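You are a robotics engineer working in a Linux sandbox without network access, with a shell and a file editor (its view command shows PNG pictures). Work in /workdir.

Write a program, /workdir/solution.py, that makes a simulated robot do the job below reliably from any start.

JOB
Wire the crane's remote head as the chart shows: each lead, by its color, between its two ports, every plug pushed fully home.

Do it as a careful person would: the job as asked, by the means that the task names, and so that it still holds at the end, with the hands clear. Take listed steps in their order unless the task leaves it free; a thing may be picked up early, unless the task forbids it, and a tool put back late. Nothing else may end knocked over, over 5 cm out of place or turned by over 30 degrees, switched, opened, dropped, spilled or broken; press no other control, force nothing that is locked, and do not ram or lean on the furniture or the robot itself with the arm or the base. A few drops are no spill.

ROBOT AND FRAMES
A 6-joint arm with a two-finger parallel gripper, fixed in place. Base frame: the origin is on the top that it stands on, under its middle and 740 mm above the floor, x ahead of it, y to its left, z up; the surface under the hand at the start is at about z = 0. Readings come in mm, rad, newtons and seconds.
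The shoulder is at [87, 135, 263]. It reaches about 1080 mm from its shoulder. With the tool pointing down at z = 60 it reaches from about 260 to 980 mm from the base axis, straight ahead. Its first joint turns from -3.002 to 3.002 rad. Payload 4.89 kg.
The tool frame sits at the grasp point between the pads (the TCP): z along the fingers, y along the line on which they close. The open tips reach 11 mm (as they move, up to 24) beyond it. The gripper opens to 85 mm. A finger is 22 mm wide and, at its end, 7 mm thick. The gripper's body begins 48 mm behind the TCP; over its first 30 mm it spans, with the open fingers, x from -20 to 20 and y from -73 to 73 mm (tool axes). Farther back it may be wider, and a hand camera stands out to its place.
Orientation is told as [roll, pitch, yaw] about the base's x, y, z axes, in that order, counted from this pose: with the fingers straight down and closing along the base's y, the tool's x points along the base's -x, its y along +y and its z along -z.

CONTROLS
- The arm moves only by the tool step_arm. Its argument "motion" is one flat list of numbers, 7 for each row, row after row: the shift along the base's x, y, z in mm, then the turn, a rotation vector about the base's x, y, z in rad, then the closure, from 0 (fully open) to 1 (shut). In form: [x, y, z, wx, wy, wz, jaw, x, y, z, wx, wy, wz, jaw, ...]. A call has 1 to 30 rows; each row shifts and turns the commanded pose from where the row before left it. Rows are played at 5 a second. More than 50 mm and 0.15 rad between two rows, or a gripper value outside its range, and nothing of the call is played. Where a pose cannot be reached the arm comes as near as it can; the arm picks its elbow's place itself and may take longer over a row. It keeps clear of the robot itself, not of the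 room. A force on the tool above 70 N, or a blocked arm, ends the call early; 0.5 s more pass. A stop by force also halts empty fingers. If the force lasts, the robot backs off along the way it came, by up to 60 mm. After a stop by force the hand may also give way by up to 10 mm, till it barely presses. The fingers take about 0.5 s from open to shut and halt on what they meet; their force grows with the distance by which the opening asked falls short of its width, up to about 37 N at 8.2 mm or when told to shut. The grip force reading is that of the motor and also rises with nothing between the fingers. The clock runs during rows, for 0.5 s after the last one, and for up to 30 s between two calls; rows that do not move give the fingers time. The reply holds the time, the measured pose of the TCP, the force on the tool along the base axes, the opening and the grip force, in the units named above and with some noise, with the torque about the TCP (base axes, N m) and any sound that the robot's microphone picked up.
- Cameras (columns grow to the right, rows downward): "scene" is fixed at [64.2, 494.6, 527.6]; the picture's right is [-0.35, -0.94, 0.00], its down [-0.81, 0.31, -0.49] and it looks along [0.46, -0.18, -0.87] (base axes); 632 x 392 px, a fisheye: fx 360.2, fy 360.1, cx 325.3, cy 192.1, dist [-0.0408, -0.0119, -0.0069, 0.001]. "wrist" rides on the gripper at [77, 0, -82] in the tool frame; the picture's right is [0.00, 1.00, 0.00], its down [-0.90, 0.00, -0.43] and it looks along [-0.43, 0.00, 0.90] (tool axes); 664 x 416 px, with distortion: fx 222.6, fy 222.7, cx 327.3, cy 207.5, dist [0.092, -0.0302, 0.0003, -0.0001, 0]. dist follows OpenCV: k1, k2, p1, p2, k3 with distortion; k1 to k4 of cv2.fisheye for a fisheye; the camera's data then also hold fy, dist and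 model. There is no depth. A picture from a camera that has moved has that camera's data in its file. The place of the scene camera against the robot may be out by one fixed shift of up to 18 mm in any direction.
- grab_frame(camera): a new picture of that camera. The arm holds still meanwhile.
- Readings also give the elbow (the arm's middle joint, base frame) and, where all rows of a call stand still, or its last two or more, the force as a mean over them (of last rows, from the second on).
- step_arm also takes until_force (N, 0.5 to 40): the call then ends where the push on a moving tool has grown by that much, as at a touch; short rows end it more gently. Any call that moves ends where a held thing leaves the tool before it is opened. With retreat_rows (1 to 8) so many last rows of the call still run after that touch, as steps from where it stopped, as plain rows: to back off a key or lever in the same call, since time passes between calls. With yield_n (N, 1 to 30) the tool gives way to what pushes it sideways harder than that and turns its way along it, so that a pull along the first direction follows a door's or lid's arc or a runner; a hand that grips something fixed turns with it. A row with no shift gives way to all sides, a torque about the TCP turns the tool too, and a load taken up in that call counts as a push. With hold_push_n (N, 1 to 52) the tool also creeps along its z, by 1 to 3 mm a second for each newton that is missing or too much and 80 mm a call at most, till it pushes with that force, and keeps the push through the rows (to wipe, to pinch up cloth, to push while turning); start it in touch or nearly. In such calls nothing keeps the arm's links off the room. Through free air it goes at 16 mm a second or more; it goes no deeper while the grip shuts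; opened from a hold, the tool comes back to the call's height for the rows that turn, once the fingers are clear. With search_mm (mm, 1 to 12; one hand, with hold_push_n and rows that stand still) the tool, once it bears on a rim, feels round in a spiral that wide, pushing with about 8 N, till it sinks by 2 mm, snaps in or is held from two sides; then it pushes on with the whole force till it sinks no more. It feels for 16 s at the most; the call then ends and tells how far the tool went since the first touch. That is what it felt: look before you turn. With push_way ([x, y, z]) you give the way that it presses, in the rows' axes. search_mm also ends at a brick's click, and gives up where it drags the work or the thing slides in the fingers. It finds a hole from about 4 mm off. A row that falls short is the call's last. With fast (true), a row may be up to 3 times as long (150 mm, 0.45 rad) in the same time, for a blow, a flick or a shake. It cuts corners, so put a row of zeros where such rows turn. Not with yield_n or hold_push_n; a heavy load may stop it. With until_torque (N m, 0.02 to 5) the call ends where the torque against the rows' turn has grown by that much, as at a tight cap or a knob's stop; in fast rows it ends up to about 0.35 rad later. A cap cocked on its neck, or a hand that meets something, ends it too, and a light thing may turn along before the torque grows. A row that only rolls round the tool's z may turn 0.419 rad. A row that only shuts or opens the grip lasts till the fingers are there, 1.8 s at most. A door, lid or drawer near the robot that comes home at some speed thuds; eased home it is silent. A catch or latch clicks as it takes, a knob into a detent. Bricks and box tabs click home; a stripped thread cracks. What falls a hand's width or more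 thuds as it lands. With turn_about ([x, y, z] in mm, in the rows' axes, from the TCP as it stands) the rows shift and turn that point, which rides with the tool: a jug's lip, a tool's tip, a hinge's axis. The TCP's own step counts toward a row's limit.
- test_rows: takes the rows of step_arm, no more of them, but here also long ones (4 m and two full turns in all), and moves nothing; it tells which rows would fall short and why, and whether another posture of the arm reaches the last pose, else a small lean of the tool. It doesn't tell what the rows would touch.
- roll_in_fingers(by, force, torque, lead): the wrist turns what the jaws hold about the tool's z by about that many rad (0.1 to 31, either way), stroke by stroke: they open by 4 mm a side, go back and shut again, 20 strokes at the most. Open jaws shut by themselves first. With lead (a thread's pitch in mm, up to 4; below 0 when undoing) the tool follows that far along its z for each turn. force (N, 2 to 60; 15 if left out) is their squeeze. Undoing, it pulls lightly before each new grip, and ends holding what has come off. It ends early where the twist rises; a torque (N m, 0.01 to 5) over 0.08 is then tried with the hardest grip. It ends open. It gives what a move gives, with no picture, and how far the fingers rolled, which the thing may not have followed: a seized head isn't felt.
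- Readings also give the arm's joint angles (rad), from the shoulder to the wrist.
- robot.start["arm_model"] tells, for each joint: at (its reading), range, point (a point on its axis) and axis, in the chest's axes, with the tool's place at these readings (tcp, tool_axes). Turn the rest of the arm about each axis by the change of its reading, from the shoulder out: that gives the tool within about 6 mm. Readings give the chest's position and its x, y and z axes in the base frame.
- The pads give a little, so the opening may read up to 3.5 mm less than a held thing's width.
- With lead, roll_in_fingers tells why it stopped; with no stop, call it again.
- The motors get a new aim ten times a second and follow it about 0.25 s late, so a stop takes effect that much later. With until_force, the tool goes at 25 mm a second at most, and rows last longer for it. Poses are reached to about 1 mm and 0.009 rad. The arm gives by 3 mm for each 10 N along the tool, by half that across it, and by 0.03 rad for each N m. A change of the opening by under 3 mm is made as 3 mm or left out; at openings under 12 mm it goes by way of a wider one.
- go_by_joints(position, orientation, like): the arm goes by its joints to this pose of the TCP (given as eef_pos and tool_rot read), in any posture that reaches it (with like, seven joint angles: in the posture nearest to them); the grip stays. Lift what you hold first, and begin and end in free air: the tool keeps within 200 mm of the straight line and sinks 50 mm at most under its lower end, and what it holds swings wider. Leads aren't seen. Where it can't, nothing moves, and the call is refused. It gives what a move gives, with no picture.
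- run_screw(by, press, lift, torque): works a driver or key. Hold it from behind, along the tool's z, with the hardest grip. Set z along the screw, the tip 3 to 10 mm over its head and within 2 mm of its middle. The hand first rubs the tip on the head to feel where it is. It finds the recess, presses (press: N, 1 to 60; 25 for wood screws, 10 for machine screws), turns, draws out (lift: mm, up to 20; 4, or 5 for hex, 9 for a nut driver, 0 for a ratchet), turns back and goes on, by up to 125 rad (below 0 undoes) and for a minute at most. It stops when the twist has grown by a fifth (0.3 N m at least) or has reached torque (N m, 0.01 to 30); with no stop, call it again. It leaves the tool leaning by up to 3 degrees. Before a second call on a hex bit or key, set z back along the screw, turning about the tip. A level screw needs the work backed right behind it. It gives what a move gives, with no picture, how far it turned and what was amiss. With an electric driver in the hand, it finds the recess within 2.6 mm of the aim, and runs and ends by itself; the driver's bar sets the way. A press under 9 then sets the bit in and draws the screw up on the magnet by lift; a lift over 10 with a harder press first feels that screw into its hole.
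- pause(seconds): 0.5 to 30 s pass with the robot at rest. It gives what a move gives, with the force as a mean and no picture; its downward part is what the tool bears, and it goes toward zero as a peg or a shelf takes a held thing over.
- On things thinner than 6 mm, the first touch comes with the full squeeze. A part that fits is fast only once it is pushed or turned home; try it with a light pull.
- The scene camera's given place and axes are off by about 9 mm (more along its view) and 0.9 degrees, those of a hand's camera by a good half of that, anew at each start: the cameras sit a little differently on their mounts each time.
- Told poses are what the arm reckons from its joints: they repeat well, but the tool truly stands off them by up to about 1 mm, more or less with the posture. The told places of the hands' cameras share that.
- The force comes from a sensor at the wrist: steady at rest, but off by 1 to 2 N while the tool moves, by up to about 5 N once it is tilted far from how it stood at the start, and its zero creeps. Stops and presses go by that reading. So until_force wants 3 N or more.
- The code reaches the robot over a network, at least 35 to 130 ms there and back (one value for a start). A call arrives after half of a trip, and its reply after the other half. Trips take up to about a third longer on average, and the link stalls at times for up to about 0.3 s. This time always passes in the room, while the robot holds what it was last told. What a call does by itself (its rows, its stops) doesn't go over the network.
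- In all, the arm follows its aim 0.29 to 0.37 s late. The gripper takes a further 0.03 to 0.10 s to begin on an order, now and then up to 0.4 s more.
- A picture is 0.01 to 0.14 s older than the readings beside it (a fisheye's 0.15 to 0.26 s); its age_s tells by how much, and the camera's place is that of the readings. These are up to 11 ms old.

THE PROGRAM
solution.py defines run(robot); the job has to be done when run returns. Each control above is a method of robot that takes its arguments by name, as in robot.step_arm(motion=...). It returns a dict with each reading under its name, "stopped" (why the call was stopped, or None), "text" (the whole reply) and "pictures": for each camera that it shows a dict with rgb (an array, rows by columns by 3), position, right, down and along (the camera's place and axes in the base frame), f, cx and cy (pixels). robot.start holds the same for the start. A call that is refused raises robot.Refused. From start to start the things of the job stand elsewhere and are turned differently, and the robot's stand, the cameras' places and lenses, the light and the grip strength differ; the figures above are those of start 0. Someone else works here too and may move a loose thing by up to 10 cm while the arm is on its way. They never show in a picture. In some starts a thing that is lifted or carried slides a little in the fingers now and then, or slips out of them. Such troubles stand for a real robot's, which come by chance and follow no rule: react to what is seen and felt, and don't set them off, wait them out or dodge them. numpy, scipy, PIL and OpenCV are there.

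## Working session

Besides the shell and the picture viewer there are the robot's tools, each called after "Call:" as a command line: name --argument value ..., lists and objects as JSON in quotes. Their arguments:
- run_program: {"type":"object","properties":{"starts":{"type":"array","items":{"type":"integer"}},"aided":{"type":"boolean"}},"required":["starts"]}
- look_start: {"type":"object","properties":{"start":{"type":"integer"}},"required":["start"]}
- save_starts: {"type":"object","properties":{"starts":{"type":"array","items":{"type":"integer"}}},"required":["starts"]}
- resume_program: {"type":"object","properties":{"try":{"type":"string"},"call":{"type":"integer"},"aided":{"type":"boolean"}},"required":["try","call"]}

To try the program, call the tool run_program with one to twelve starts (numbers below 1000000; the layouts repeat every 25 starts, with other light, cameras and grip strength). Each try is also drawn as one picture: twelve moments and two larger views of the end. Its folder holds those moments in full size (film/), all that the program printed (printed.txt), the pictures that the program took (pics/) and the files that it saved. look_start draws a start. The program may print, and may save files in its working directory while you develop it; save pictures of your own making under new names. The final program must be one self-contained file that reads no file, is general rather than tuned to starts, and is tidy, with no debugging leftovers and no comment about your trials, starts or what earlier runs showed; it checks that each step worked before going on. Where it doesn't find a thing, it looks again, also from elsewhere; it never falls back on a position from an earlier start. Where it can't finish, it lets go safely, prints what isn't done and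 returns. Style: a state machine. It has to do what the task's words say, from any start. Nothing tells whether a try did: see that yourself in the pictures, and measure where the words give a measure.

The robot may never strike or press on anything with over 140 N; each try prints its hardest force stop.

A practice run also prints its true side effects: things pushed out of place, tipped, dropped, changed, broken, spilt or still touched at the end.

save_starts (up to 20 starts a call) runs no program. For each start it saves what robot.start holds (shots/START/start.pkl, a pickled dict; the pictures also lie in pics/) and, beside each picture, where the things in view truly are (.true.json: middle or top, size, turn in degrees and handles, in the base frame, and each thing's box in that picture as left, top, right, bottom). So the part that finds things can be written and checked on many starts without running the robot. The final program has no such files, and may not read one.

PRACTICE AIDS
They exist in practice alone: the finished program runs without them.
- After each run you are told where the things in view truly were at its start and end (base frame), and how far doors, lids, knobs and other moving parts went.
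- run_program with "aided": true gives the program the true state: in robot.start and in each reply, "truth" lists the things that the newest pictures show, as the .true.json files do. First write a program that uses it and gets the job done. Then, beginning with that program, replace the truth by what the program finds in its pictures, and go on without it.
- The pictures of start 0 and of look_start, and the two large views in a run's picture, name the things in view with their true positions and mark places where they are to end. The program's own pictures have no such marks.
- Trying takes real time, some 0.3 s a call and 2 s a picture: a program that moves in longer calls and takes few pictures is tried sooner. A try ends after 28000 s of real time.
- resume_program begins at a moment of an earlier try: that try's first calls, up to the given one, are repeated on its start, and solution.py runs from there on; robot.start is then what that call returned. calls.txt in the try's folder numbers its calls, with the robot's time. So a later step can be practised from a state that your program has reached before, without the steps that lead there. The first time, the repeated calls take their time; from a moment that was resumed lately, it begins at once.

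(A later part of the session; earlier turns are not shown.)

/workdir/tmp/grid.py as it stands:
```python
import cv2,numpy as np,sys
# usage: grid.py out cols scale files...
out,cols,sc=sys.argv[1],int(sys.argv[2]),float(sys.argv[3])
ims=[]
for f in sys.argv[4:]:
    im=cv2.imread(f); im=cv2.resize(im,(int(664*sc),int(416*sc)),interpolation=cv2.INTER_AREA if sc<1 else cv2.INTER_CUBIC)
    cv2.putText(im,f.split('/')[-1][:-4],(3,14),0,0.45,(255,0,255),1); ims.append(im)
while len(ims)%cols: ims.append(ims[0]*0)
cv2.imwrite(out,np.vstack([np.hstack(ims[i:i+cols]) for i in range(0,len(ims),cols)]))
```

View /workdir/tmp/g.png

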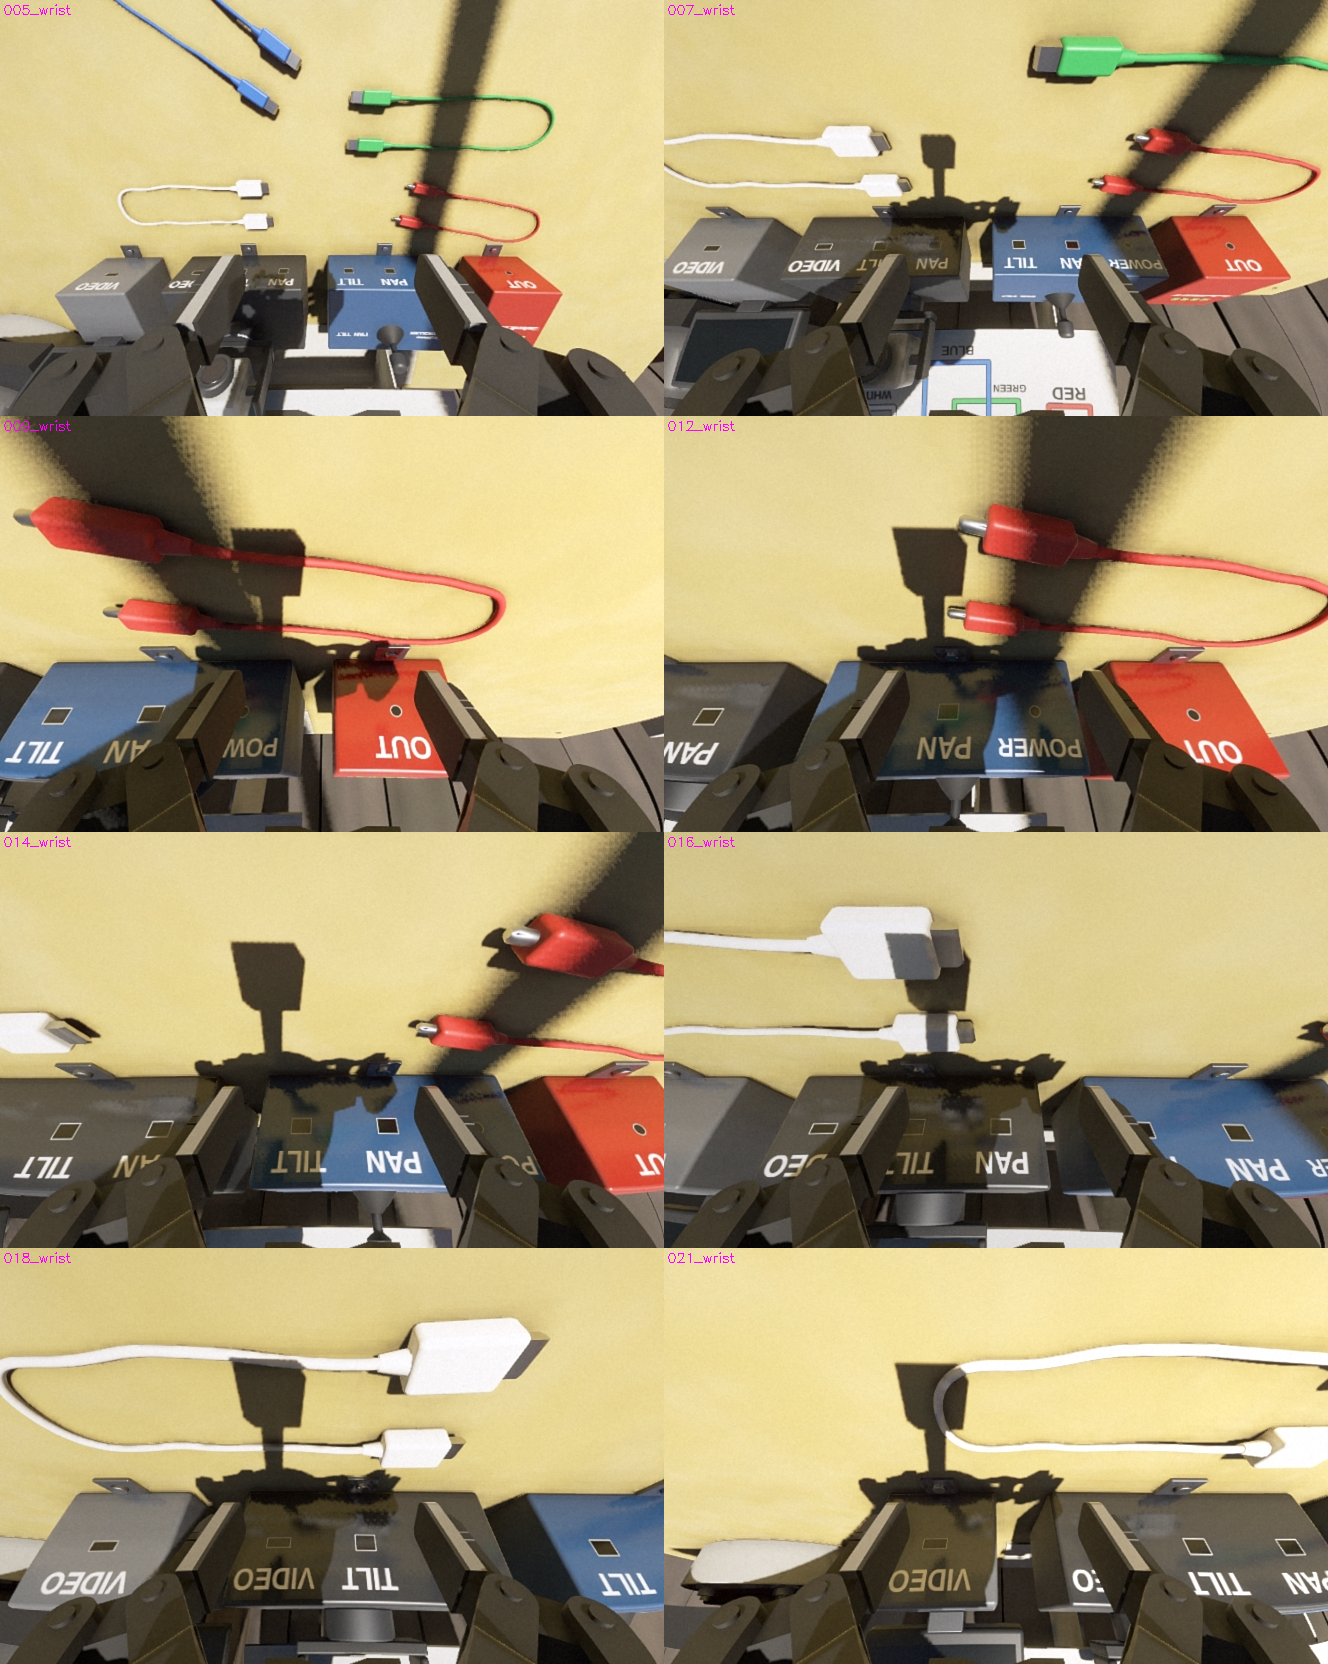

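View /workdir/tmp/g2.png

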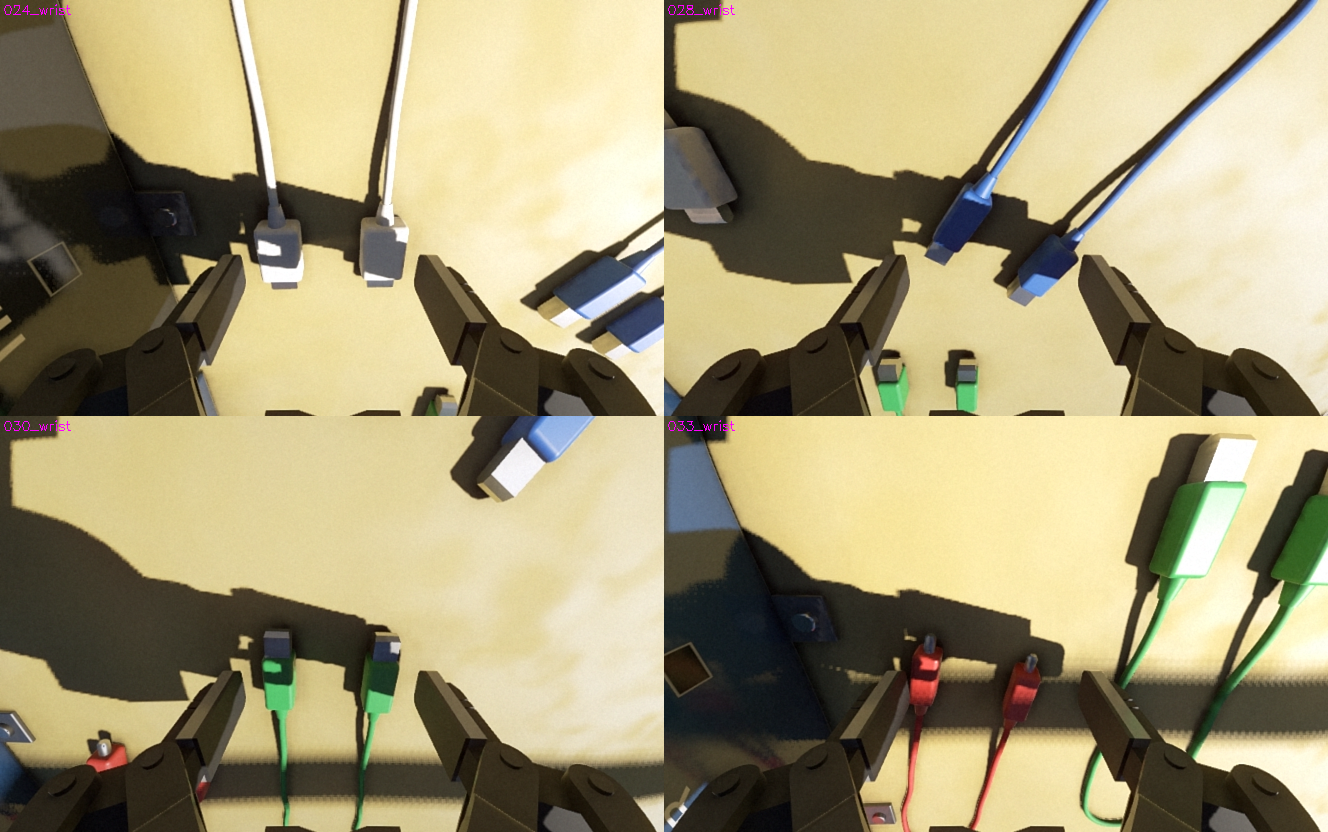

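```bash
cd /workdir; cat > tmp/cam.py <<'E'
import cv2,numpy as np,json,pickle
class Cam:
    def __init__(s,d,rgb=None):
        s.p=np.array(d['position'],float); s.R=np.array([d['right'],d['down'],d['along']],float)
        s.K=np.array([[d['f'],0,d['cx']],[0,d['fy'],d['cy']],[0,0,1]]); s.d=np.array(d['dist'],float); s.rgb=d.get('rgb',rgb)
    def proj(s,P):
        P=np.asarray(P,float); c=(P-s.p)@s.R.T; x=c[...,0]/c[...,2]; y=c[...,1]/c[...,2]; r=x*x+y*y
        k1,k2,p1,p2,k3=s.d; g=1+r*(k1+r*(k2+r*k3))
        return np.stack([(x*g+2*p1*x*y+p2*(r+2*x*x))*s.K[0,0]+s.K[0,2],(y*g+p1*(r+2*y*y)+2*p2*x*y)*s.K[1,1]+s.K[1,2]],-1)
    def ray(s,uv):
        n=cv2.undistortPoints(np.array(uv,float).reshape(-1,1,2),s.K,s.d).reshape(-1,2)
        r=np.c_[n,np.ones(len(n))]@s.R; return r/np.linalg.norm(r,axis=1)[:,None]
    def rect(s,o,u,v,w,h,res):
        a,b=np.meshgrid(np.arange(int(w/res))*res,np.arange(int(h/res))*res)
        P=np.array(o)+a[...,None]*np.array(u)+b[...,None]*np.array(v)
        m=s.proj(P).astype(np.float32)
        return cv2.remap(s.rgb,m[...,0],m[...,1],cv2.INTER_CUBIC)
def load(f):
    return Cam(json.load(open(f[:-4]+'.json')),cv2.imread(f)[:,:,::-1].copy())
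def tri(cs,uvs):
    A=np.zeros((3,3));b=np.zeros(3)
    for c,uv in zip(cs,uvs):
        r=c.ray(uv)[0]; M=np.eye(3)-np.outer(r,r); A+=M;b+=M@c.p
    X=np.linalg.solve(A,b); return X,[np.round(c.proj(X)-uv,1) for c,uv in zip(cs,uvs)]
E
cat > tmp/t1.py <<'E'
from cam import *
P='runs/004_start0/pics/%03d_wrist.png'
C={i:load(P%i) for i in (5,7,9,12,14,16,18,21,24,28,30,33)}
print('OUT',tri([C[9],C[12],C[14]],[(396,711-416),(1193-664,714-416),(640,1129-832)]))
print('cPAN',tri([C[9],C[12],C[14],C[16]],[(151,714-416),(948-664,711-416),(388,1126-832),(1237-664,1132-832)]))
print('hPAN',tri([C[12],C[14],C[16]],[(708-664,716-416),(160,1129-832),(1001-664,1127-832)]))
print('hTILT',tri([C[14],C[16],C[18],C[21]],[(66,1131-832),(914-664,1127-832),(366,1543-1248),(1198-664,1547-1248)]))
print('mV',tri([C[18],C[21]],[(103,1546-1248),(935-664,1543-1248)]))
ims=[C[i].rect((x+100,255,90),(-1,0,0),(0,0,-1),200,100,0.3) for i,x in ((9,770),(12,670),(14,600),(16,480),(18,400),(21,290))]
cv2.imwrite('tmp/g.png',np.vstack([np.hstack(ims[i:i+2]) for i in (0,2,4)])[:,:,::-1])
E
PYTHONPATH=tmp python3 tmp/t1.py
```

```text
Traceback (most recent call last):
  File "/workdir/tmp/t1.py", line 1, in <module>
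    from cam import *
  File "/workdir/tmp/cam.py", line 1, in <module>
    import cv2,numpy as np,json,pickle
ModuleNotFoundError: No module named 'cv2'
```

```bash
cd /workdir; echo $PYTHONPATH; python3 tmp/t1.py
```

```text
OUT (array([806.86824153, 234.94423114,  43.33704599]), [array([-0.2, -0.6]), array([0.6, 0.6]), array([-0.3,  0.1])])
cPAN (array([642.16321633, 234.55172311,  43.28636969]), [array([ 0. , -0.3]), array([0.3, 0.3]), array([-0.5, -0.4]), array([0.4, 0.4])])
hPAN (array([487.46579155, 234.47227063,  43.39655035]), [array([-0. ,  0.5]), array([-0.2, -0.1]), array([ 0.1, -0.4])])
hTILT (array([427.47924575, 234.24497363,  43.47241408]), [array([-0.2,  0.2]), array([0.2, 0.1]), array([-0.1, -0.2]), array([-0. , -0.1])])
mV (array([251.84513921, 233.93181182,  42.9950029 ]), [array([ 0.1, -0.3]), array([-0. ,  0.3])])
```

```bash
cd /workdir; cat > tmp/t1.py <<'E'
from cam import *
P='runs/004_start0/pics/%03d_wrist.png'
C={i:load(P%i) for i in (5,7,9,12,14,16,18,21,24,28,30,33)}
ims=[]
for i,x in ((9,770),(12,670),(14,600),(16,480),(18,400),(21,290)):
    im=C[i].rect((x+90,234.4,90),(-1,0,0),(0,0,-1),180,100,0.25).copy()
    for k in range(0,180,10):
        cv2.line(im,(k*4,392),(k*4,400),(255,0,255),1)
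        if k%20==0: cv2.putText(im,str(x+90-k),(k*4-10,388),0,0.4,(255,0,255),1)
    for k in range(0,100,10):
        cv2.line(im,(0,k*4),(8,k*4),(255,0,255),1); cv2.putText(im,str(90-k),(10,k*4+4),0,0.4,(255,0,255),1)
    ims.append(im)
cv2.imwrite('tmp/g.png',np.vstack([np.hstack(ims[i:i+2]) for i in (0,2,4)])[:,:,::-1])
E
python3 tmp/t1.py
```

```text
(no output)
```

View /workdir/tmp/g.png

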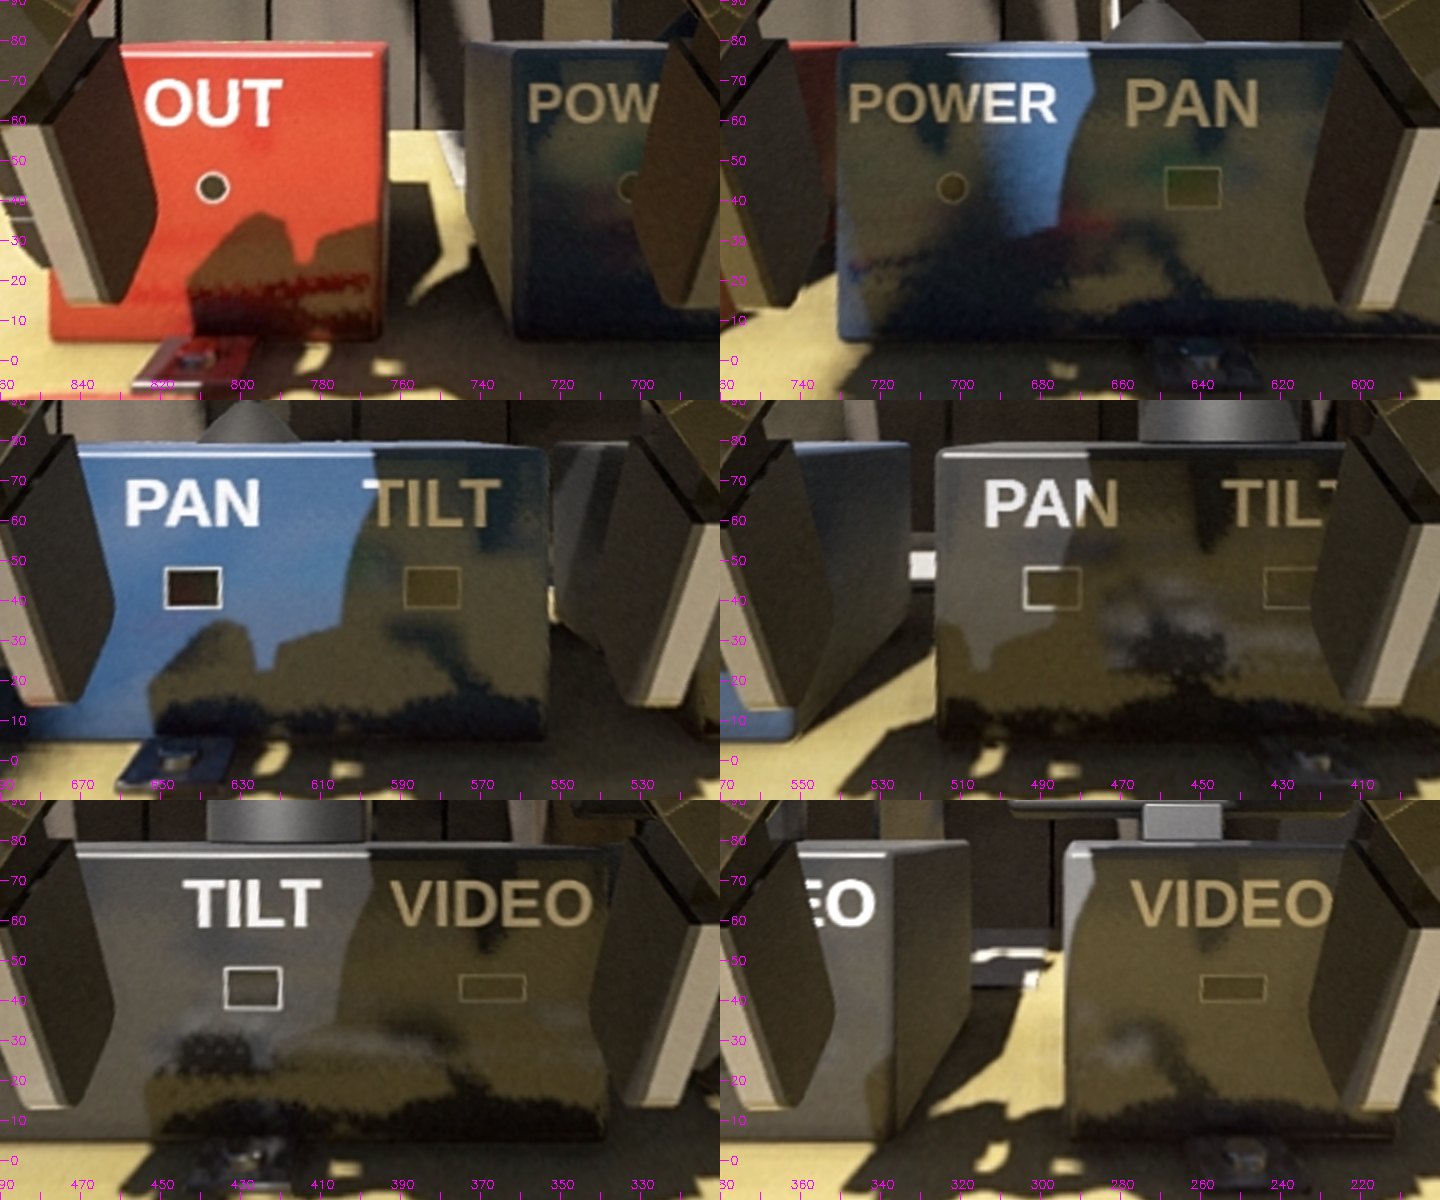

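```bash
cd /workdir; mkdir -p dev; cat > dev/xa.py <<'E'
import numpy as np, pickle, time
from scipy.spatial.transform import Rotation as Rot
R0=np.diag([-1.,1,-1]); D=np.radians
def tool(yaw,tilt=0.,roll=0.):
    return Rot.from_euler('z',yaw).as_matrix()@Rot.from_euler('y',-tilt).as_matrix()@Rot.from_euler('x',roll).as_matrix()@R0
def jaw(w): return float(np.clip(1-w/85,0,1))
class A:
    def __init__(s,robot,j=0.):
        s.r=robot; s.up(robot.start); s.jaw=j; s.n=0; s.v=True
    def up(s,o):
        s.o=o; s.p=np.array(o['eef_pos']); s.R=Rot.from_euler('xyz',o['tool_rot']).as_matrix()@R0
    def show(s,tag):
        o=s.o
        ex=[l for l in o['text'].split('\n') if l.split(':')[0] not in ('time','eef_pos','tool_rot','contact_force','moment','grip_width','grip_force','joint angles','elbow','chest position','chest axes',"joints allow a turn about the tool's z of")]
        if s.v: print(tag,'t',o['time'],o['eef_pos'],o['tool_rot'],'F',o['contact_force'],'M',o['moment'],'w',o['grip_width'],o['grip_force'],o['stopped'],ex)
    def rows(s,rows,tag='rows',**k):
        o=s.r.step_arm(motion=[float(x) for r in rows for x in r],**k); s.up(o); s.show(tag); return o
    def go(s,p,R=None,step=40,**k):
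        R=s.R if R is None else R
        d=np.array(p)-s.p; w=Rot.from_matrix(R@s.R.T).as_rotvec()
        n=min(30,int(max(np.linalg.norm(d)/step,np.linalg.norm(w)/0.14))+1)
        return s.rows([list(d/n)+list(w/n)+[s.jaw]]*n,'go %s'%np.round(p,1).tolist(),**k)
    def grip(s,j,n=2):
        s.jaw=j; return s.rows([[0]*6+[j]]*n,'grip %.2f'%j)
    def pic(s,cam='wrist'):
        o=s.r.grab_frame(camera=cam); s.n+=1
        o['reading']={k:v for k,v in s.o.items() if k not in('pictures','truth')}
        pickle.dump(o,open(f'e{s.n}.pkl','wb')); s.truth=o.get('truth')
        return o
    def plugs(s,name):
        return [t for t in s.truth if t['name']==name+' plug']
    def pp(s,name):
        for t in s.plugs(name): print('   ',name,t['centre'],t['yaw'],t['tilt'],t['foot_top_z'])
E
cat > solution.py <<'E'
from dev.xa import *
def run(robot):
    a=A(robot)
    a.go([434,63,450],tool(0))
    a.go([550,380,400],tool(D(-90)))
    a.go([530,380,100],tool(D(-90)))
    for i in range(2): a.rows([[0]*7]*2,'still')
    for i in range(4): a.rows([[0.3,0,0,0,0,0,0]],'x+.3')
    for i in range(3): a.rows([[-0.3,0,0,0,0,0,0]],'x-.3')
    for i in range(3): a.rows([[0,0,0,0,0,0.004,0]],'wz+.004')
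    for j in (0.2,0.4,0.6,0.7,0.8,1.0):
        a.grip(j); a.pic()
    a.go([530,380,35]); a.go([530,380,15],until_force=4,step=2); a.rows([[0]*6+[1]]*3,'still'); a.go([530,380,60])
    a.grip(jaw(40))
    a.go([530,380,35]); a.go([530,380,10],until_force=4,step=2); a.rows([[0]*6+[a.jaw]]*3,'still'); a.go([530,380,60])
    a.grip(1)
    a.go([610,270,60],tool(D(-90))); a.go([610,235,60],until_force=4,step=2); a.rows([[0]*6+[1]]*3,'still'); a.go([610,290,60])
    a.grip(0)
    for yaw,t,x,y,z in ((-90,0,530,300,100),(-50,0,530,300,100),(-130,0,530,300,100),(-90,40,530,300,100),(-50,30,530,300,100),(-130,30,530,300,100),(0,0,530,330,100)):
        a.go([x,y,z],tool(D(yaw),D(t))); a.pic()
E
```

```text
(no output)
```

Call:
run_program --starts '[0]' --aided true

```text
start 0: the program crashed; ended at 0 s after 0 calls; force stops 0; side effects: none; picture: runs/005_start0/film.png
truly, at the start (base frame, mm): red lead middle [781.0, 295.0, 3.0]; red plug middle [678.0, 346.0, 7.0], turned 77.0 degrees; red plug middle [666.0, 295.0, 7.0], turned 77.0 degrees; green lead middle [726.0, 426.0, 3.0]; green plug middle [598.0, 457.0, 7.0], turned 88.0 degrees; green plug middle [596.0, 405.0, 7.0], turned 88.0 degrees; blue lead middle [378.0, 549.0, 3.0]; blue plug middle [500.0, 499.0, 7.0], turned -124.0 degrees; blue plug middle [471.0, 456.0, 7.0], turned -124.0 degrees; white lead middle [336.0, 318.0, 3.0]; white plug middle [447.0, 347.0, 7.0], turned -89.0 degrees; white plug middle [449.0, 295.0, 7.0], turned -89.0 degrees; wiring chart middle [520.0, -18.0, 183.0], turned -180.0 degrees
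truly, at the end (base frame, mm): red lead middle [781.0, 295.0, 3.0]; red plug middle [678.0, 346.0, 7.0], turned 77.0 degrees; red plug middle [666.0, 295.0, 7.0], turned 77.0 degrees; green lead middle [726.0, 426.0, 3.0]; green plug middle [598.0, 457.0, 7.0], turned 88.0 degrees; green plug middle [596.0, 405.0, 7.0], turned 88.0 degrees; blue lead middle [378.0, 549.0, 3.0]; blue plug middle [500.0, 499.0, 7.0], turned -124.0 degrees; blue plug middle [471.0, 456.0, 7.0], turned -124.0 degrees; white lead middle [336.0, 318.0, 3.0]; white plug middle [447.0, 347.0, 7.0], turned -89.0 degrees; white plug middle [449.0, 295.0, 7.0], turned -89.0 degrees; wiring chart middle [520.0, -18.0, 183.0], turned -180.0 degrees
Traceback (most recent call last):
  File "solution.py", line 1, in <module>
    from dev.xa import *
ModuleNotFoundError: No module named 'dev'
```

```bash
cd /workdir; cat $(ls -d runs/*/ | tail -1)printed.txt | cut -c1-260 | head -40
```

```text
Traceback (most recent call last):
  File "solution.py", line 1, in <module>
    from dev.xa import *
ModuleNotFoundError: No module named 'dev'
```

```bash
cd /workdir; sed -i '1s|.*|import sys; sys.path.insert(0,"/workdir")\nfrom dev.xa import *|' solution.py; head -5 solution.py
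```

```text
import sys; sys.path.insert(0,"/workdir")
from dev.xa import *
def run(robot):
    a=A(robot)
    a.go([434,63,450],tool(0))
```

Call:
run_program --starts '[0]' --aided true

```text
start 0: the program ran to its end; ended at 73 s after 56 calls; force stops 0; side effects: none; picture: runs/006_start0/film.png
truly, at the start (base frame, mm): red lead middle [781.0, 295.0, 3.0]; red plug middle [678.0, 346.0, 7.0], turned 77.0 degrees; red plug middle [666.0, 295.0, 7.0], turned 77.0 degrees; green lead middle [726.0, 426.0, 3.0]; green plug middle [598.0, 457.0, 7.0], turned 88.0 degrees; green plug middle [596.0, 405.0, 7.0], turned 88.0 degrees; blue lead middle [378.0, 549.0, 3.0]; blue plug middle [500.0, 499.0, 7.0], turned -124.0 degrees; blue plug middle [471.0, 456.0, 7.0], turned -124.0 degrees; white lead middle [336.0, 318.0, 3.0]; white plug middle [447.0, 347.0, 7.0], turned -89.0 degrees; white plug middle [449.0, 295.0, 7.0], turned -89.0 degrees; wiring chart middle [520.0, -18.0, 183.0], turned -180.0 degrees
truly, at the end (base frame, mm): red lead middle [781.0, 295.0, 3.0]; red plug middle [678.0, 346.0, 7.0], turned 77.0 degrees; red plug middle [666.0, 295.0, 7.0], turned 77.0 degrees; green lead middle [726.0, 426.0, 3.0]; green plug middle [598.0, 457.0, 7.0], turned 88.0 degrees; green plug middle [596.0, 405.0, 7.0], turned 88.0 degrees; blue lead middle [378.0, 549.0, 3.0]; blue plug middle [500.0, 499.0, 7.0], turned -124.0 degrees; blue plug middle [471.0, 456.0, 7.0], turned -124.0 degrees; white lead middle [336.0, 318.0, 3.0]; white plug middle [447.0, 347.0, 7.0], turned -89.0 degrees; white plug middle [449.0, 295.0, 7.0], turned -89.0 degrees; wiring chart middle [520.0, -18.0, 183.0], turned -180.0 degrees
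ool got ["stopped in row 9: the force on the tool changed by as much as was asked; the commanded pose now lies on the row's line, as far along as the tool got"]
still t 41.3 [530.0, 379.8, 22.7] [0.003, 0.005, -1.562] F [0.0, -0.4, 0.1] M [0.07, 0.07, 0.02] w 40.1 0.5 None ['mean force: [-0.13, -0.36, 0.48]']
go [530, 380, 60] t 42.4 [530.0, 379.7, 60.1] [0.005, 0.005, -1.562] F [-0.1, -0.1, -0.2] M [0.03, 0.0, 0.0] w 40.1 0.1 None []
grip 1.00 t 43.8 [530.1, 379.6, 60.2] [0.003, 0.005, -1.562] F [-0.3, -0.2, 0.0] M [0.04, -0.04, 0.0] w 0.0 29.4 None ['mean force: [-0.27, 0.09, -0.11]']
go [610, 270, 60] t 45.4 [610.0, 270.6, 58.8] [-0.002, 0.0, -1.571] F [-0.2, 0.2, -0.2] M [-0.02, -0.01, 0.02] w 0.0 29.8 None []
go [610, 235, 60] t 49.5 [610.2, 241.2, 60.3] [0.0, 0.0, -1.571] F [-0.1, 1.3, -0.1] M [0.01, -0.01, 0.02] w 0.0 29.3 stopped in row 18: the force on the tool changed by as much as was asked; the commanded pose now lies on the row's line, as far along as the tool got ["stopped in row 18: the force on the tool changed by as much as was asked; the commanded pose now lies on the row's line, as far along as the tool got"]
still t 50.9 [610.2, 241.2, 60.3] [0.0, -0.002, -1.569] F [-0.3, 0.1, -0.2] M [0.04, -0.03, 0.02] w 0.0 29.8 None ['mean force: [-0.38, 0.35, 0.0]']
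go [610, 290, 60] t 52.1 [610.0, 289.7, 60.5] [0.0, -0.003, -1.571] F [-0.5, -0.6, -0.1] M [0.1, -0.05, 0.0] w 0.0 29.6 None []
grip 0.00 t 54.0 [609.9, 289.7, 60.3] [0.0, -0.002, -1.569] F [-0.5, -0.8, 0.3] M [0.11, -0.06, 0.02] w 85.2 0.0 None ['mean force: [-0.3, -1.04, -0.05]']
go [530, 300, 100] t 55.4 [530.3, 299.9, 100.0] [0.002, -0.002, -1.569] F [-0.3, 0.5, 0.1] M [-0.05, -0.02, 0.0] w 85.2 0.0 None []
go [530, 300, 100] t 57.3 [529.6, 300.5, 100.2] [0.0, -0.002, -0.871] F [-0.3, 0.2, -0.5] M [-0.02, -0.03, 0.03] w 85.2 0.0 None []
go [530, 300, 100] t 60.3 [529.3, 299.5, 100.0] [0.0, 0.004, -2.271] F [0.4, -0.2, -0.2] M [0.04, 0.06, 0.0] w 85.2 0.0 None []
go [530, 300, 100] t 62.8 [530.5, 300.5, 100.4] [0.004, -0.696, -1.573] F [-0.4, 0.2, -0.7] M [-0.06, -0.08, 0.04] w 85.2 0.1 None []
go [530, 300, 100] t 65.1 [529.7, 299.1, 100.4] [-0.004, -0.527, -0.871] F [0.1, 0.3, -0.1] M [-0.04, 0.01, -0.03] w 85.2 0.0 None []
go [530, 300, 100] t 68.1 [529.7, 300.7, 99.6] [-0.002, -0.527, -2.268] F [-0.7, -0.9, -1.1] M [0.07, -0.07, 0.02] w 85.2 0.0 None []
go [530, 330, 100] t 72.5 [530.0, 329.2, 99.5] [0.003, 0.002, 0.0] F [-0.4, -0.3, 0.1] M [0.04, -0.05, 0.01] w 85.2 0.1 None []
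```

```bash
cd /workdir; sed -e "s/stopped in row \([0-9]*\): the force on the tool changed.*/FORCE \1/" runs/006_start0/printed.txt | cut -c1-170 | head -29
```

```text
go [434, 63, 450] t 1.4 [433.8, 63.4, 450.4] [0.0, -0.002, 0.0] F [-0.2, 0.2, 0.1] M [-0.02, -0.01, -0.01] w 85.2 0.0 None []
go [550, 380, 400] t 4.6 [550.6, 380.2, 399.4] [-0.004, -0.002, -1.571] F [-0.4, 0.2, 0.2] M [-0.02, -0.05, 0.0] w 85.2 0.0 None []
go [530, 380, 100] t 7.0 [529.9, 379.5, 100.5] [0.003, 0.004, -1.569] F [0.5, -0.2, 0.1] M [0.06, 0.08, 0.03] w 85.2 0.1 None []
still t 8.2 [530.0, 379.5, 100.6] [0.003, 0.005, -1.569] F [0.7, 0.1, 0.2] M [0.02, 0.11, 0.02] w 85.2 0.0 None ['mean force: [0.75, -0.15, 0.15]']
still t 9.5 [530.0, 379.5, 100.6] [0.003, 0.005, -1.569] F [0.8, -0.2, 0.1] M [0.05, 0.13, 0.03] w 85.2 0.1 None ['mean force: [0.75, -0.17, 0.16]']
x+.3 t 10.5 [530.0, 379.5, 100.6] [0.003, 0.005, -1.569] F [0.7, -0.2, 0.1] M [0.05, 0.11, 0.03] w 85.2 0.0 None []
x+.3 t 11.5 [530.0, 379.5, 100.6] [0.003, 0.004, -1.569] F [0.7, -0.1, 0.2] M [0.03, 0.11, 0.03] w 85.2 0.0 None []
x+.3 t 12.5 [530.0, 379.5, 100.6] [0.003, 0.005, -1.569] F [0.9, -0.1, 0.1] M [0.03, 0.15, 0.03] w 85.2 0.1 None []
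x+.3 t 13.5 [531.3, 380.0, 100.8] [0.003, 0.004, -1.569] F [0.9, 0.0, -0.3] M [0.01, 0.14, 0.02] w 85.2 0.1 None []
x-.3 t 14.6 [531.3, 380.0, 100.7] [0.003, 0.005, -1.569] F [0.7, 0.3, -0.2] M [-0.04, 0.11, 0.03] w 85.2 0.0 None []
x-.3 t 15.6 [530.3, 379.5, 100.5] [0.003, 0.005, -1.569] F [0.9, 0.2, 0.1] M [-0.03, 0.11, 0.04] w 85.2 0.1 None []
x-.3 t 16.6 [530.3, 379.5, 100.5] [0.003, 0.004, -1.569] F [0.7, 0.1, -0.1] M [-0.01, 0.1, 0.04] w 85.2 0.0 None []
wz+.004 t 17.6 [530.3, 379.5, 100.5] [0.003, 0.005, -1.569] F [0.6, 0.3, -0.1] M [-0.03, 0.07, 0.04] w 85.2 0.1 None []
wz+.004 t 18.6 [530.3, 379.5, 100.5] [0.003, 0.005, -1.56] F [0.5, 0.0, -0.4] M [0.0, 0.08, 0.03] w 85.2 0.0 None []
wz+.004 t 19.6 [530.3, 379.5, 100.5] [0.003, 0.005, -1.56] F [0.6, 0.0, -0.6] M [0.0, 0.1, 0.04] w 85.2 0.1 None []
grip 0.20 t 21.1 [530.3, 379.5, 100.4] [0.003, 0.005, -1.56] F [0.3, 0.0, -0.4] M [0.01, 0.04, 0.03] w 67.9 0.1 None ['mean force: [0.72, 0.11, -0.35]']
grip 0.40 t 22.6 [530.3, 379.5, 100.4] [0.003, 0.005, -1.56] F [0.7, 0.2, -0.3] M [-0.02, 0.11, 0.03] w 51.1 0.1 None ['mean force: [0.72, 0.14, -0.33]']
grip 0.60 t 24.2 [530.3, 379.5, 100.3] [0.003, 0.005, -1.56] F [0.8, 0.2, -0.2] M [-0.02, 0.12, 0.04] w 34.1 0.0 None ['mean force: [0.72, 0.09, -0.34]']
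grip 0.70 t 25.7 [530.3, 379.5, 100.3] [0.003, 0.005, -1.562] F [0.7, 0.3, -0.4] M [-0.02, 0.1, 0.04] w 25.2 0.1 None ['mean force: [0.68, 0.13, -0.35]']
grip 0.80 t 27.3 [530.2, 379.5, 100.3] [0.003, 0.005, -1.562] F [0.5, 0.0, -0.2] M [0.0, 0.08, 0.04] w 17.3 0.1 None ['mean force: [0.68, 0.12, -0.33]']
grip 1.00 t 28.9 [530.2, 379.5, 100.2] [0.003, 0.005, -1.562] F [0.7, 0.1, -0.3] M [-0.01, 0.12, 0.03] w 0.0 28.5 None ['mean force: [0.7, 0.17, -0.32]']
go [530, 380, 35] t 30.2 [530.0, 380.2, 35.4] [0.003, 0.003, -1.562] F [-0.3, 0.4, 0.2] M [-0.06, -0.05, 0.01] w 0.0 28.7 None []
go [530, 380, 15] t 32.5 [529.6, 380.1, 23.9] [0.003, 0.003, -1.562] F [-0.1, -0.2, 0.5] M [0.04, 0.0, 0.02] w 0.0 28.5 FORCE 8
still t 34.0 [529.6, 380.1, 24.0] [0.003, 0.005, -1.562] F [-0.4, -0.2, 0.1] M [0.04, -0.02, 0.02] w 0.0 28.3 None ['mean force: [-0.21, -0.15, -0.02]']
go [530, 380, 60] t 35.0 [530.1, 380.1, 59.5] [0.003, 0.005, -1.562] F [-0.7, 0.1, 0.4] M [-0.04, -0.08, 0.03] w 0.0 28.3 None []
grip 0.53 t 36.4 [530.1, 380.3, 59.6] [0.003, 0.005, -1.562] F [-0.7, -0.2, 0.2] M [0.01, -0.09, 0.02] w 40.1 0.1 None ['mean force: [-0.56, 0.07, 0.28]']
go [530, 380, 35] t 37.4 [530.0, 379.4, 35.4] [0.003, 0.005, -1.562] F [0.6, -0.4, 0.4] M [0.08, 0.1, 0.04] w 40.1 0.0 None []
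go [530, 380, 10] t 39.9 [530.0, 379.8, 22.6] [0.002, 0.003, -1.562] F [0.3, -0.4, 0.9] M [0.07, 0.11, 0.02] w 40.1 0.5 FORCE 9
still t 41.3 [530.0, 379.8, 22.7] [0.003, 0.005, -1.562] F [0.0, -0.4, 0.1] M [0.07, 0.07, 0.02] w 40.1 0.5 None ['mean force: [-0.13, -0.36, 0.48]']
```

```bash
cd /workdir; cat > tmp/t2.py <<'E'
from cam import *
from scipy.spatial.transform import Rotation as Rot
from scipy.optimize import least_squares
import itertools,time
O=[pickle.load(open(f'runs/006_start0/e{i}.pkl','rb')) for i in range(1,14)]
R0=np.diag([-1.,1,-1])
for o in O[5:]:
    w=o['pictures']['wrist']; r=o['reading']; R=Rot.from_euler('xyz',r['tool_rot']).as_matrix()@R0
    print(np.round(R.T@(w['position']-r['eef_pos']),2),np.round(Rot.from_matrix(R.T@np.array([w['right'],w['down'],w['along']]).T).as_rotvec(),4),w['position'],w['along'])
C=[Cam(o['pictures']['wrist']) for o in O[6:]]
sift=cv2.SIFT_create(contrastThreshold=0.02)
F=[]
for c in C:
    g=cv2.cvtColor(c.rgb,cv2.COLOR_RGB2GRAY); g=(np.sqrt(g/255.)*255).astype(np.uint8)
    k,d=sift.detectAndCompute(g,None); uv=np.array([p.pt for p in k])-0.25; F.append((c.ray(uv)@c.R.T,d)); print(len(k),end=' ')
M=[]
for i,j in itertools.combinations(range(len(C)),2):
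    m=cv2.BFMatcher().knnMatch(F[i][1],F[j][1],k=2)
    for a,b in m:
        if a.distance<0.75*b.distance: M.append((i,j,*F[i][0][a.queryIdx],*F[j][0][a.trainIdx]))
M=np.array(M); I,J=M[:,0].astype(int),M[:,1].astype(int)
Ps=np.array([c.p for c in C]); Rs=np.array([c.R.T for c in C])
def res(x,sel=slice(None)):
    dR=Rot.from_rotvec(x[3:]).as_matrix(); P=Ps+Rs@x[:3]; R=Rs@dR
    a=np.einsum('nij,nj->ni',R[I],M[:,2:5]); b=np.einsum('nij,nj->ni',R[J],M[:,5:8]); t=P[J]-P[I]
    n=np.cross(a,b); e=(n*t).sum(1)/np.sqrt((np.cross(t,a)**2).sum(1)+(np.cross(t,b)**2).sum(1))
    return e[sel]*222
sel=np.abs(res(np.zeros(6)))<8
print(len(M),sel.sum())
s=least_squares(res,np.zeros(6),args=(sel,),loss='cauchy',f_scale=2,x_scale=[1,1,1,.005,.005,.005])
s=least_squares(res,s.x,args=(sel,),loss='cauchy',f_scale=.4,x_scale=[1,1,1,.005,.005,.005])
print(s.x,np.median(np.abs(s.fun)),np.sqrt(np.diag(np.linalg.inv(s.jac.T@s.jac)))*.4)
np.save('tmp/cal0.npy',s.x)
def fix(c,x):
    c.p=c.p+c.R.T@x[:3]; c.R=(c.R.T@Rot.from_rotvec(x[3:]).as_matrix()).T; return c
P='runs/004_start0/pics/%03d_wrist.png'
C={i:fix(load(P%i),s.x) for i in (5,7,9,12,14,16,18,21,24,28,30,33)}
print('OUT',tri([C[9],C[12],C[14]],[(396,711-416),(1193-664,714-416),(640,1129-832)])[0])
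print('cPAN',tri([C[9],C[12],C[14],C[16]],[(151,714-416),(948-664,711-416),(388,1126-832),(1237-664,1132-832)])[0])
print('hTILT',tri([C[14],C[16],C[18],C[21]],[(66,1131-832),(914-664,1127-832),(366,1543-1248),(1198-664,1547-1248)])[0])
print('mV',tri([C[18],C[21]],[(103,1546-1248),(935-664,1543-1248)])[0])
E
python3 tmp/t2.py; P=runs/006_start0/pics; ls $P/*wrist.png | sed -n '5,7p;8,10p' | xargs python3 tmp/grid.py tmp/g.png 2 1
```

```text
[ 77.21   0.62 -81.71] [-0.3498 -0.3483  1.5414] [529.9 456.3 182.3] [ 0.0076 -0.426  -0.9047]
[ 77.24   0.5  -81.85] [-0.3479 -0.3484  1.5424] [530.5 377.3 181.7] [ 0.0023 -0.4313 -0.9022]
[ 76.45   0.45 -81.65] [-0.3493 -0.3482  1.5433] [480.6 359.4 181.7] [ 0.2786 -0.3301 -0.9019]
[ 77.56   0.56 -81.89] [-0.349  -0.3487  1.5418] [579.5 358.2 182.2] [-0.2747 -0.3265 -0.9043]
[ 76.72   0.88 -81.3 ] [-0.35   -0.35    1.5423] [531.3 411.5 113.6] [ 0.0016 -0.9096 -0.4155]
[ 76.47   0.27 -81.76] [-0.3509 -0.3481  1.5403] [461.1 381.5 132.6] [ 0.5312 -0.6331 -0.563 ]
[ 77.24   0.36 -81.85] [-0.3498 -0.3475  1.5417] [599.4 383.1 131.5] [-0.5304 -0.633  -0.5639]
[ 7.626e+01 -5.000e-02 -8.185e+01] [-0.3507 -0.3479  1.5431] [453.9 328.9 181.5] [ 0.429   0.0043 -0.9033]
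923 985 898 1305 1159 1115 940 1718 674
[-1.13516842e+00 -1.18792431e+00  3.48277623e+00 -3.50860891e-03
  1.51827973e-03  6.59097815e-04] 0.2755911639058807 [0.11677162 0.25016906 0.62902861 0.00081149 0.0007285  0.00091344]
OUT [805.85878822 232.85400087  41.16886272]
cPAN [641.28475192 232.25221647  40.93340821]
hTILT [426.60558769 231.88809469  41.06926631]
mV [250.86970521 231.42081676  40.44978574]
```

View /workdir/tmp/g.png

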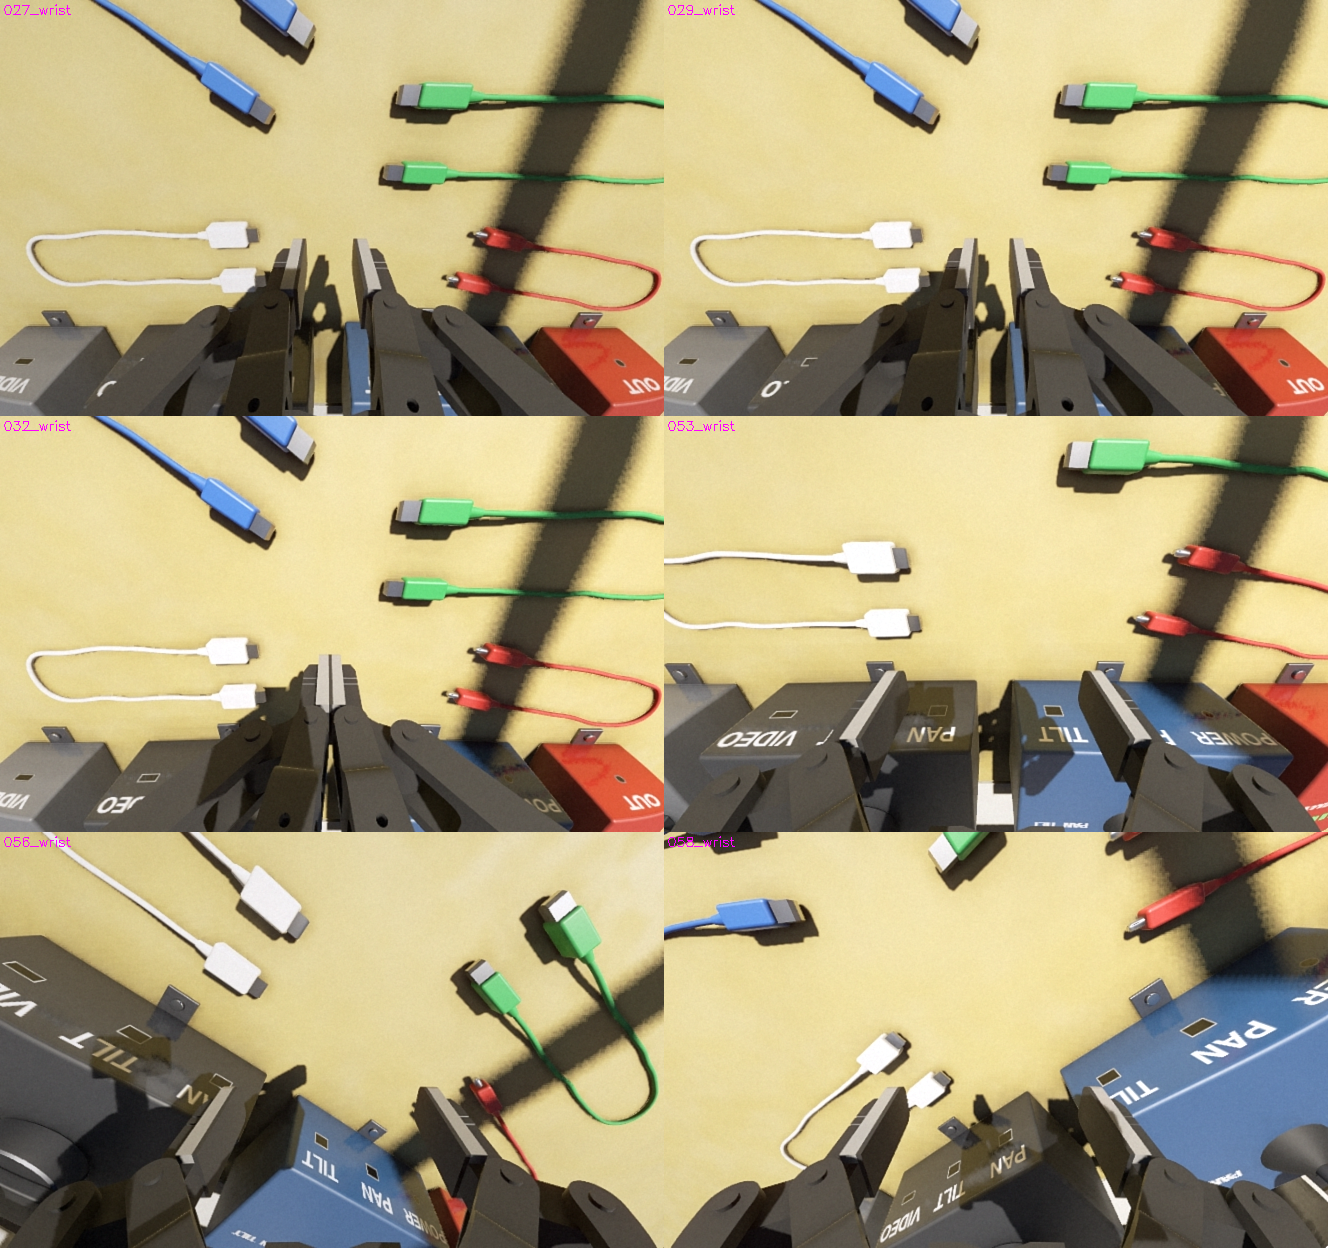

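```bash
cd /workdir; cat > tmp/t3.py <<'E'
from cam import *
from scipy.spatial.transform import Rotation as Rot
x=np.load('tmp/cal0.npy')*np.array([1,1,1.3,1,1,1])
def fix(c,x):
    c.p=c.p+c.R.T@x[:3]; c.R=(c.R.T@Rot.from_rotvec(x[3:]).as_matrix()).T; return c
P='runs/004_start0/pics/%03d_wrist.png'
ims=[]
for i,c,yaw,z in ((18,(447,347),1,13),(12,(678,346),167,13),(33,(596,405),178,14),(7,(596,405),178,14)):
    C=fix(load(P%i),x); u=np.array([np.cos(np.radians(yaw)),np.sin(np.radians(yaw)),0]); v=np.array([u[1],-u[0],0])
    im=C.rect(np.r_[c,z]-40*u-20*v,u,v,70,40,0.1).copy()
    for k in range(0,70,5):
        cv2.line(im,(k*10,390),(k*10,400),(255,0,255),1); cv2.putText(im,str(k-40),(k*10-10,385),0,0.4,(255,0,255),1)
    for k in range(0,40,5):
        cv2.line(im,(0,k*10),(8,k*10),(255,0,255),1); cv2.putText(im,str(k-20),(10,k*10+4),0,0.4,(255,0,255),1)
    ims.append(im); print(np.round(C.p-np.r_[c,z]))
cv2.imwrite('tmp/g.png',np.vstack([np.hstack(ims[i:i+2]) for i in (0,2)])[:,:,::-1])
E
python3 tmp/t3.py
cat > solution.py <<'E'
import sys; sys.path.insert(0,"/workdir")
from dev.xa import *
def run(robot):
    a=A(robot)
    a.go([434,63,450],tool(0))
    a.go([450,330,400],tool(0))
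    a.jaw=jaw(40)
    def put(c,yaw,back,port,name,dx=0,dz=0):
        u=np.array([np.cos(D(yaw)),np.sin(D(yaw)),0]); g=np.array([*c,0])-back*u
        a.go(g+[0,0,70],tool(D(yaw))); a.go(g+[0,0,25.5],step=20); a.pic()
        a.grip(1,3); a.pic(); a.pp(name)
        z0=a.p[2]
        a.go(g+[0,0,58.5],step=20); a.pic()
        a.go([port+dx,275,z0+33+dz],tool(D(-90)),step=20); a.pic(); a.pp(name)
        a.go([port+dx,262,z0+33+dz],tool(D(-90)),step=20); a.pic()
        a.go([port+dx,235,z0+33+dz],step=2,until_force=5); a.pic(); a.pp(name)
        a.rows([[0]*6+[1]]*5,'search',hold_push_n=25,search_mm=4,push_way=[0,-1,0]); a.pic(); a.pp(name)
        a.grip(jaw(40)); a.pic(); a.pp(name)
        a.go(a.p+[0,10,80]); a.pic(); a.pp(name)
    put((449,295),1,7,366,'white')
    a.pic('scene')
E
```

```text
[-47.  47.  66.]
[-9. 49. 66.]
[ -1. -75.  89.]
[-46.  60. 135.]
```

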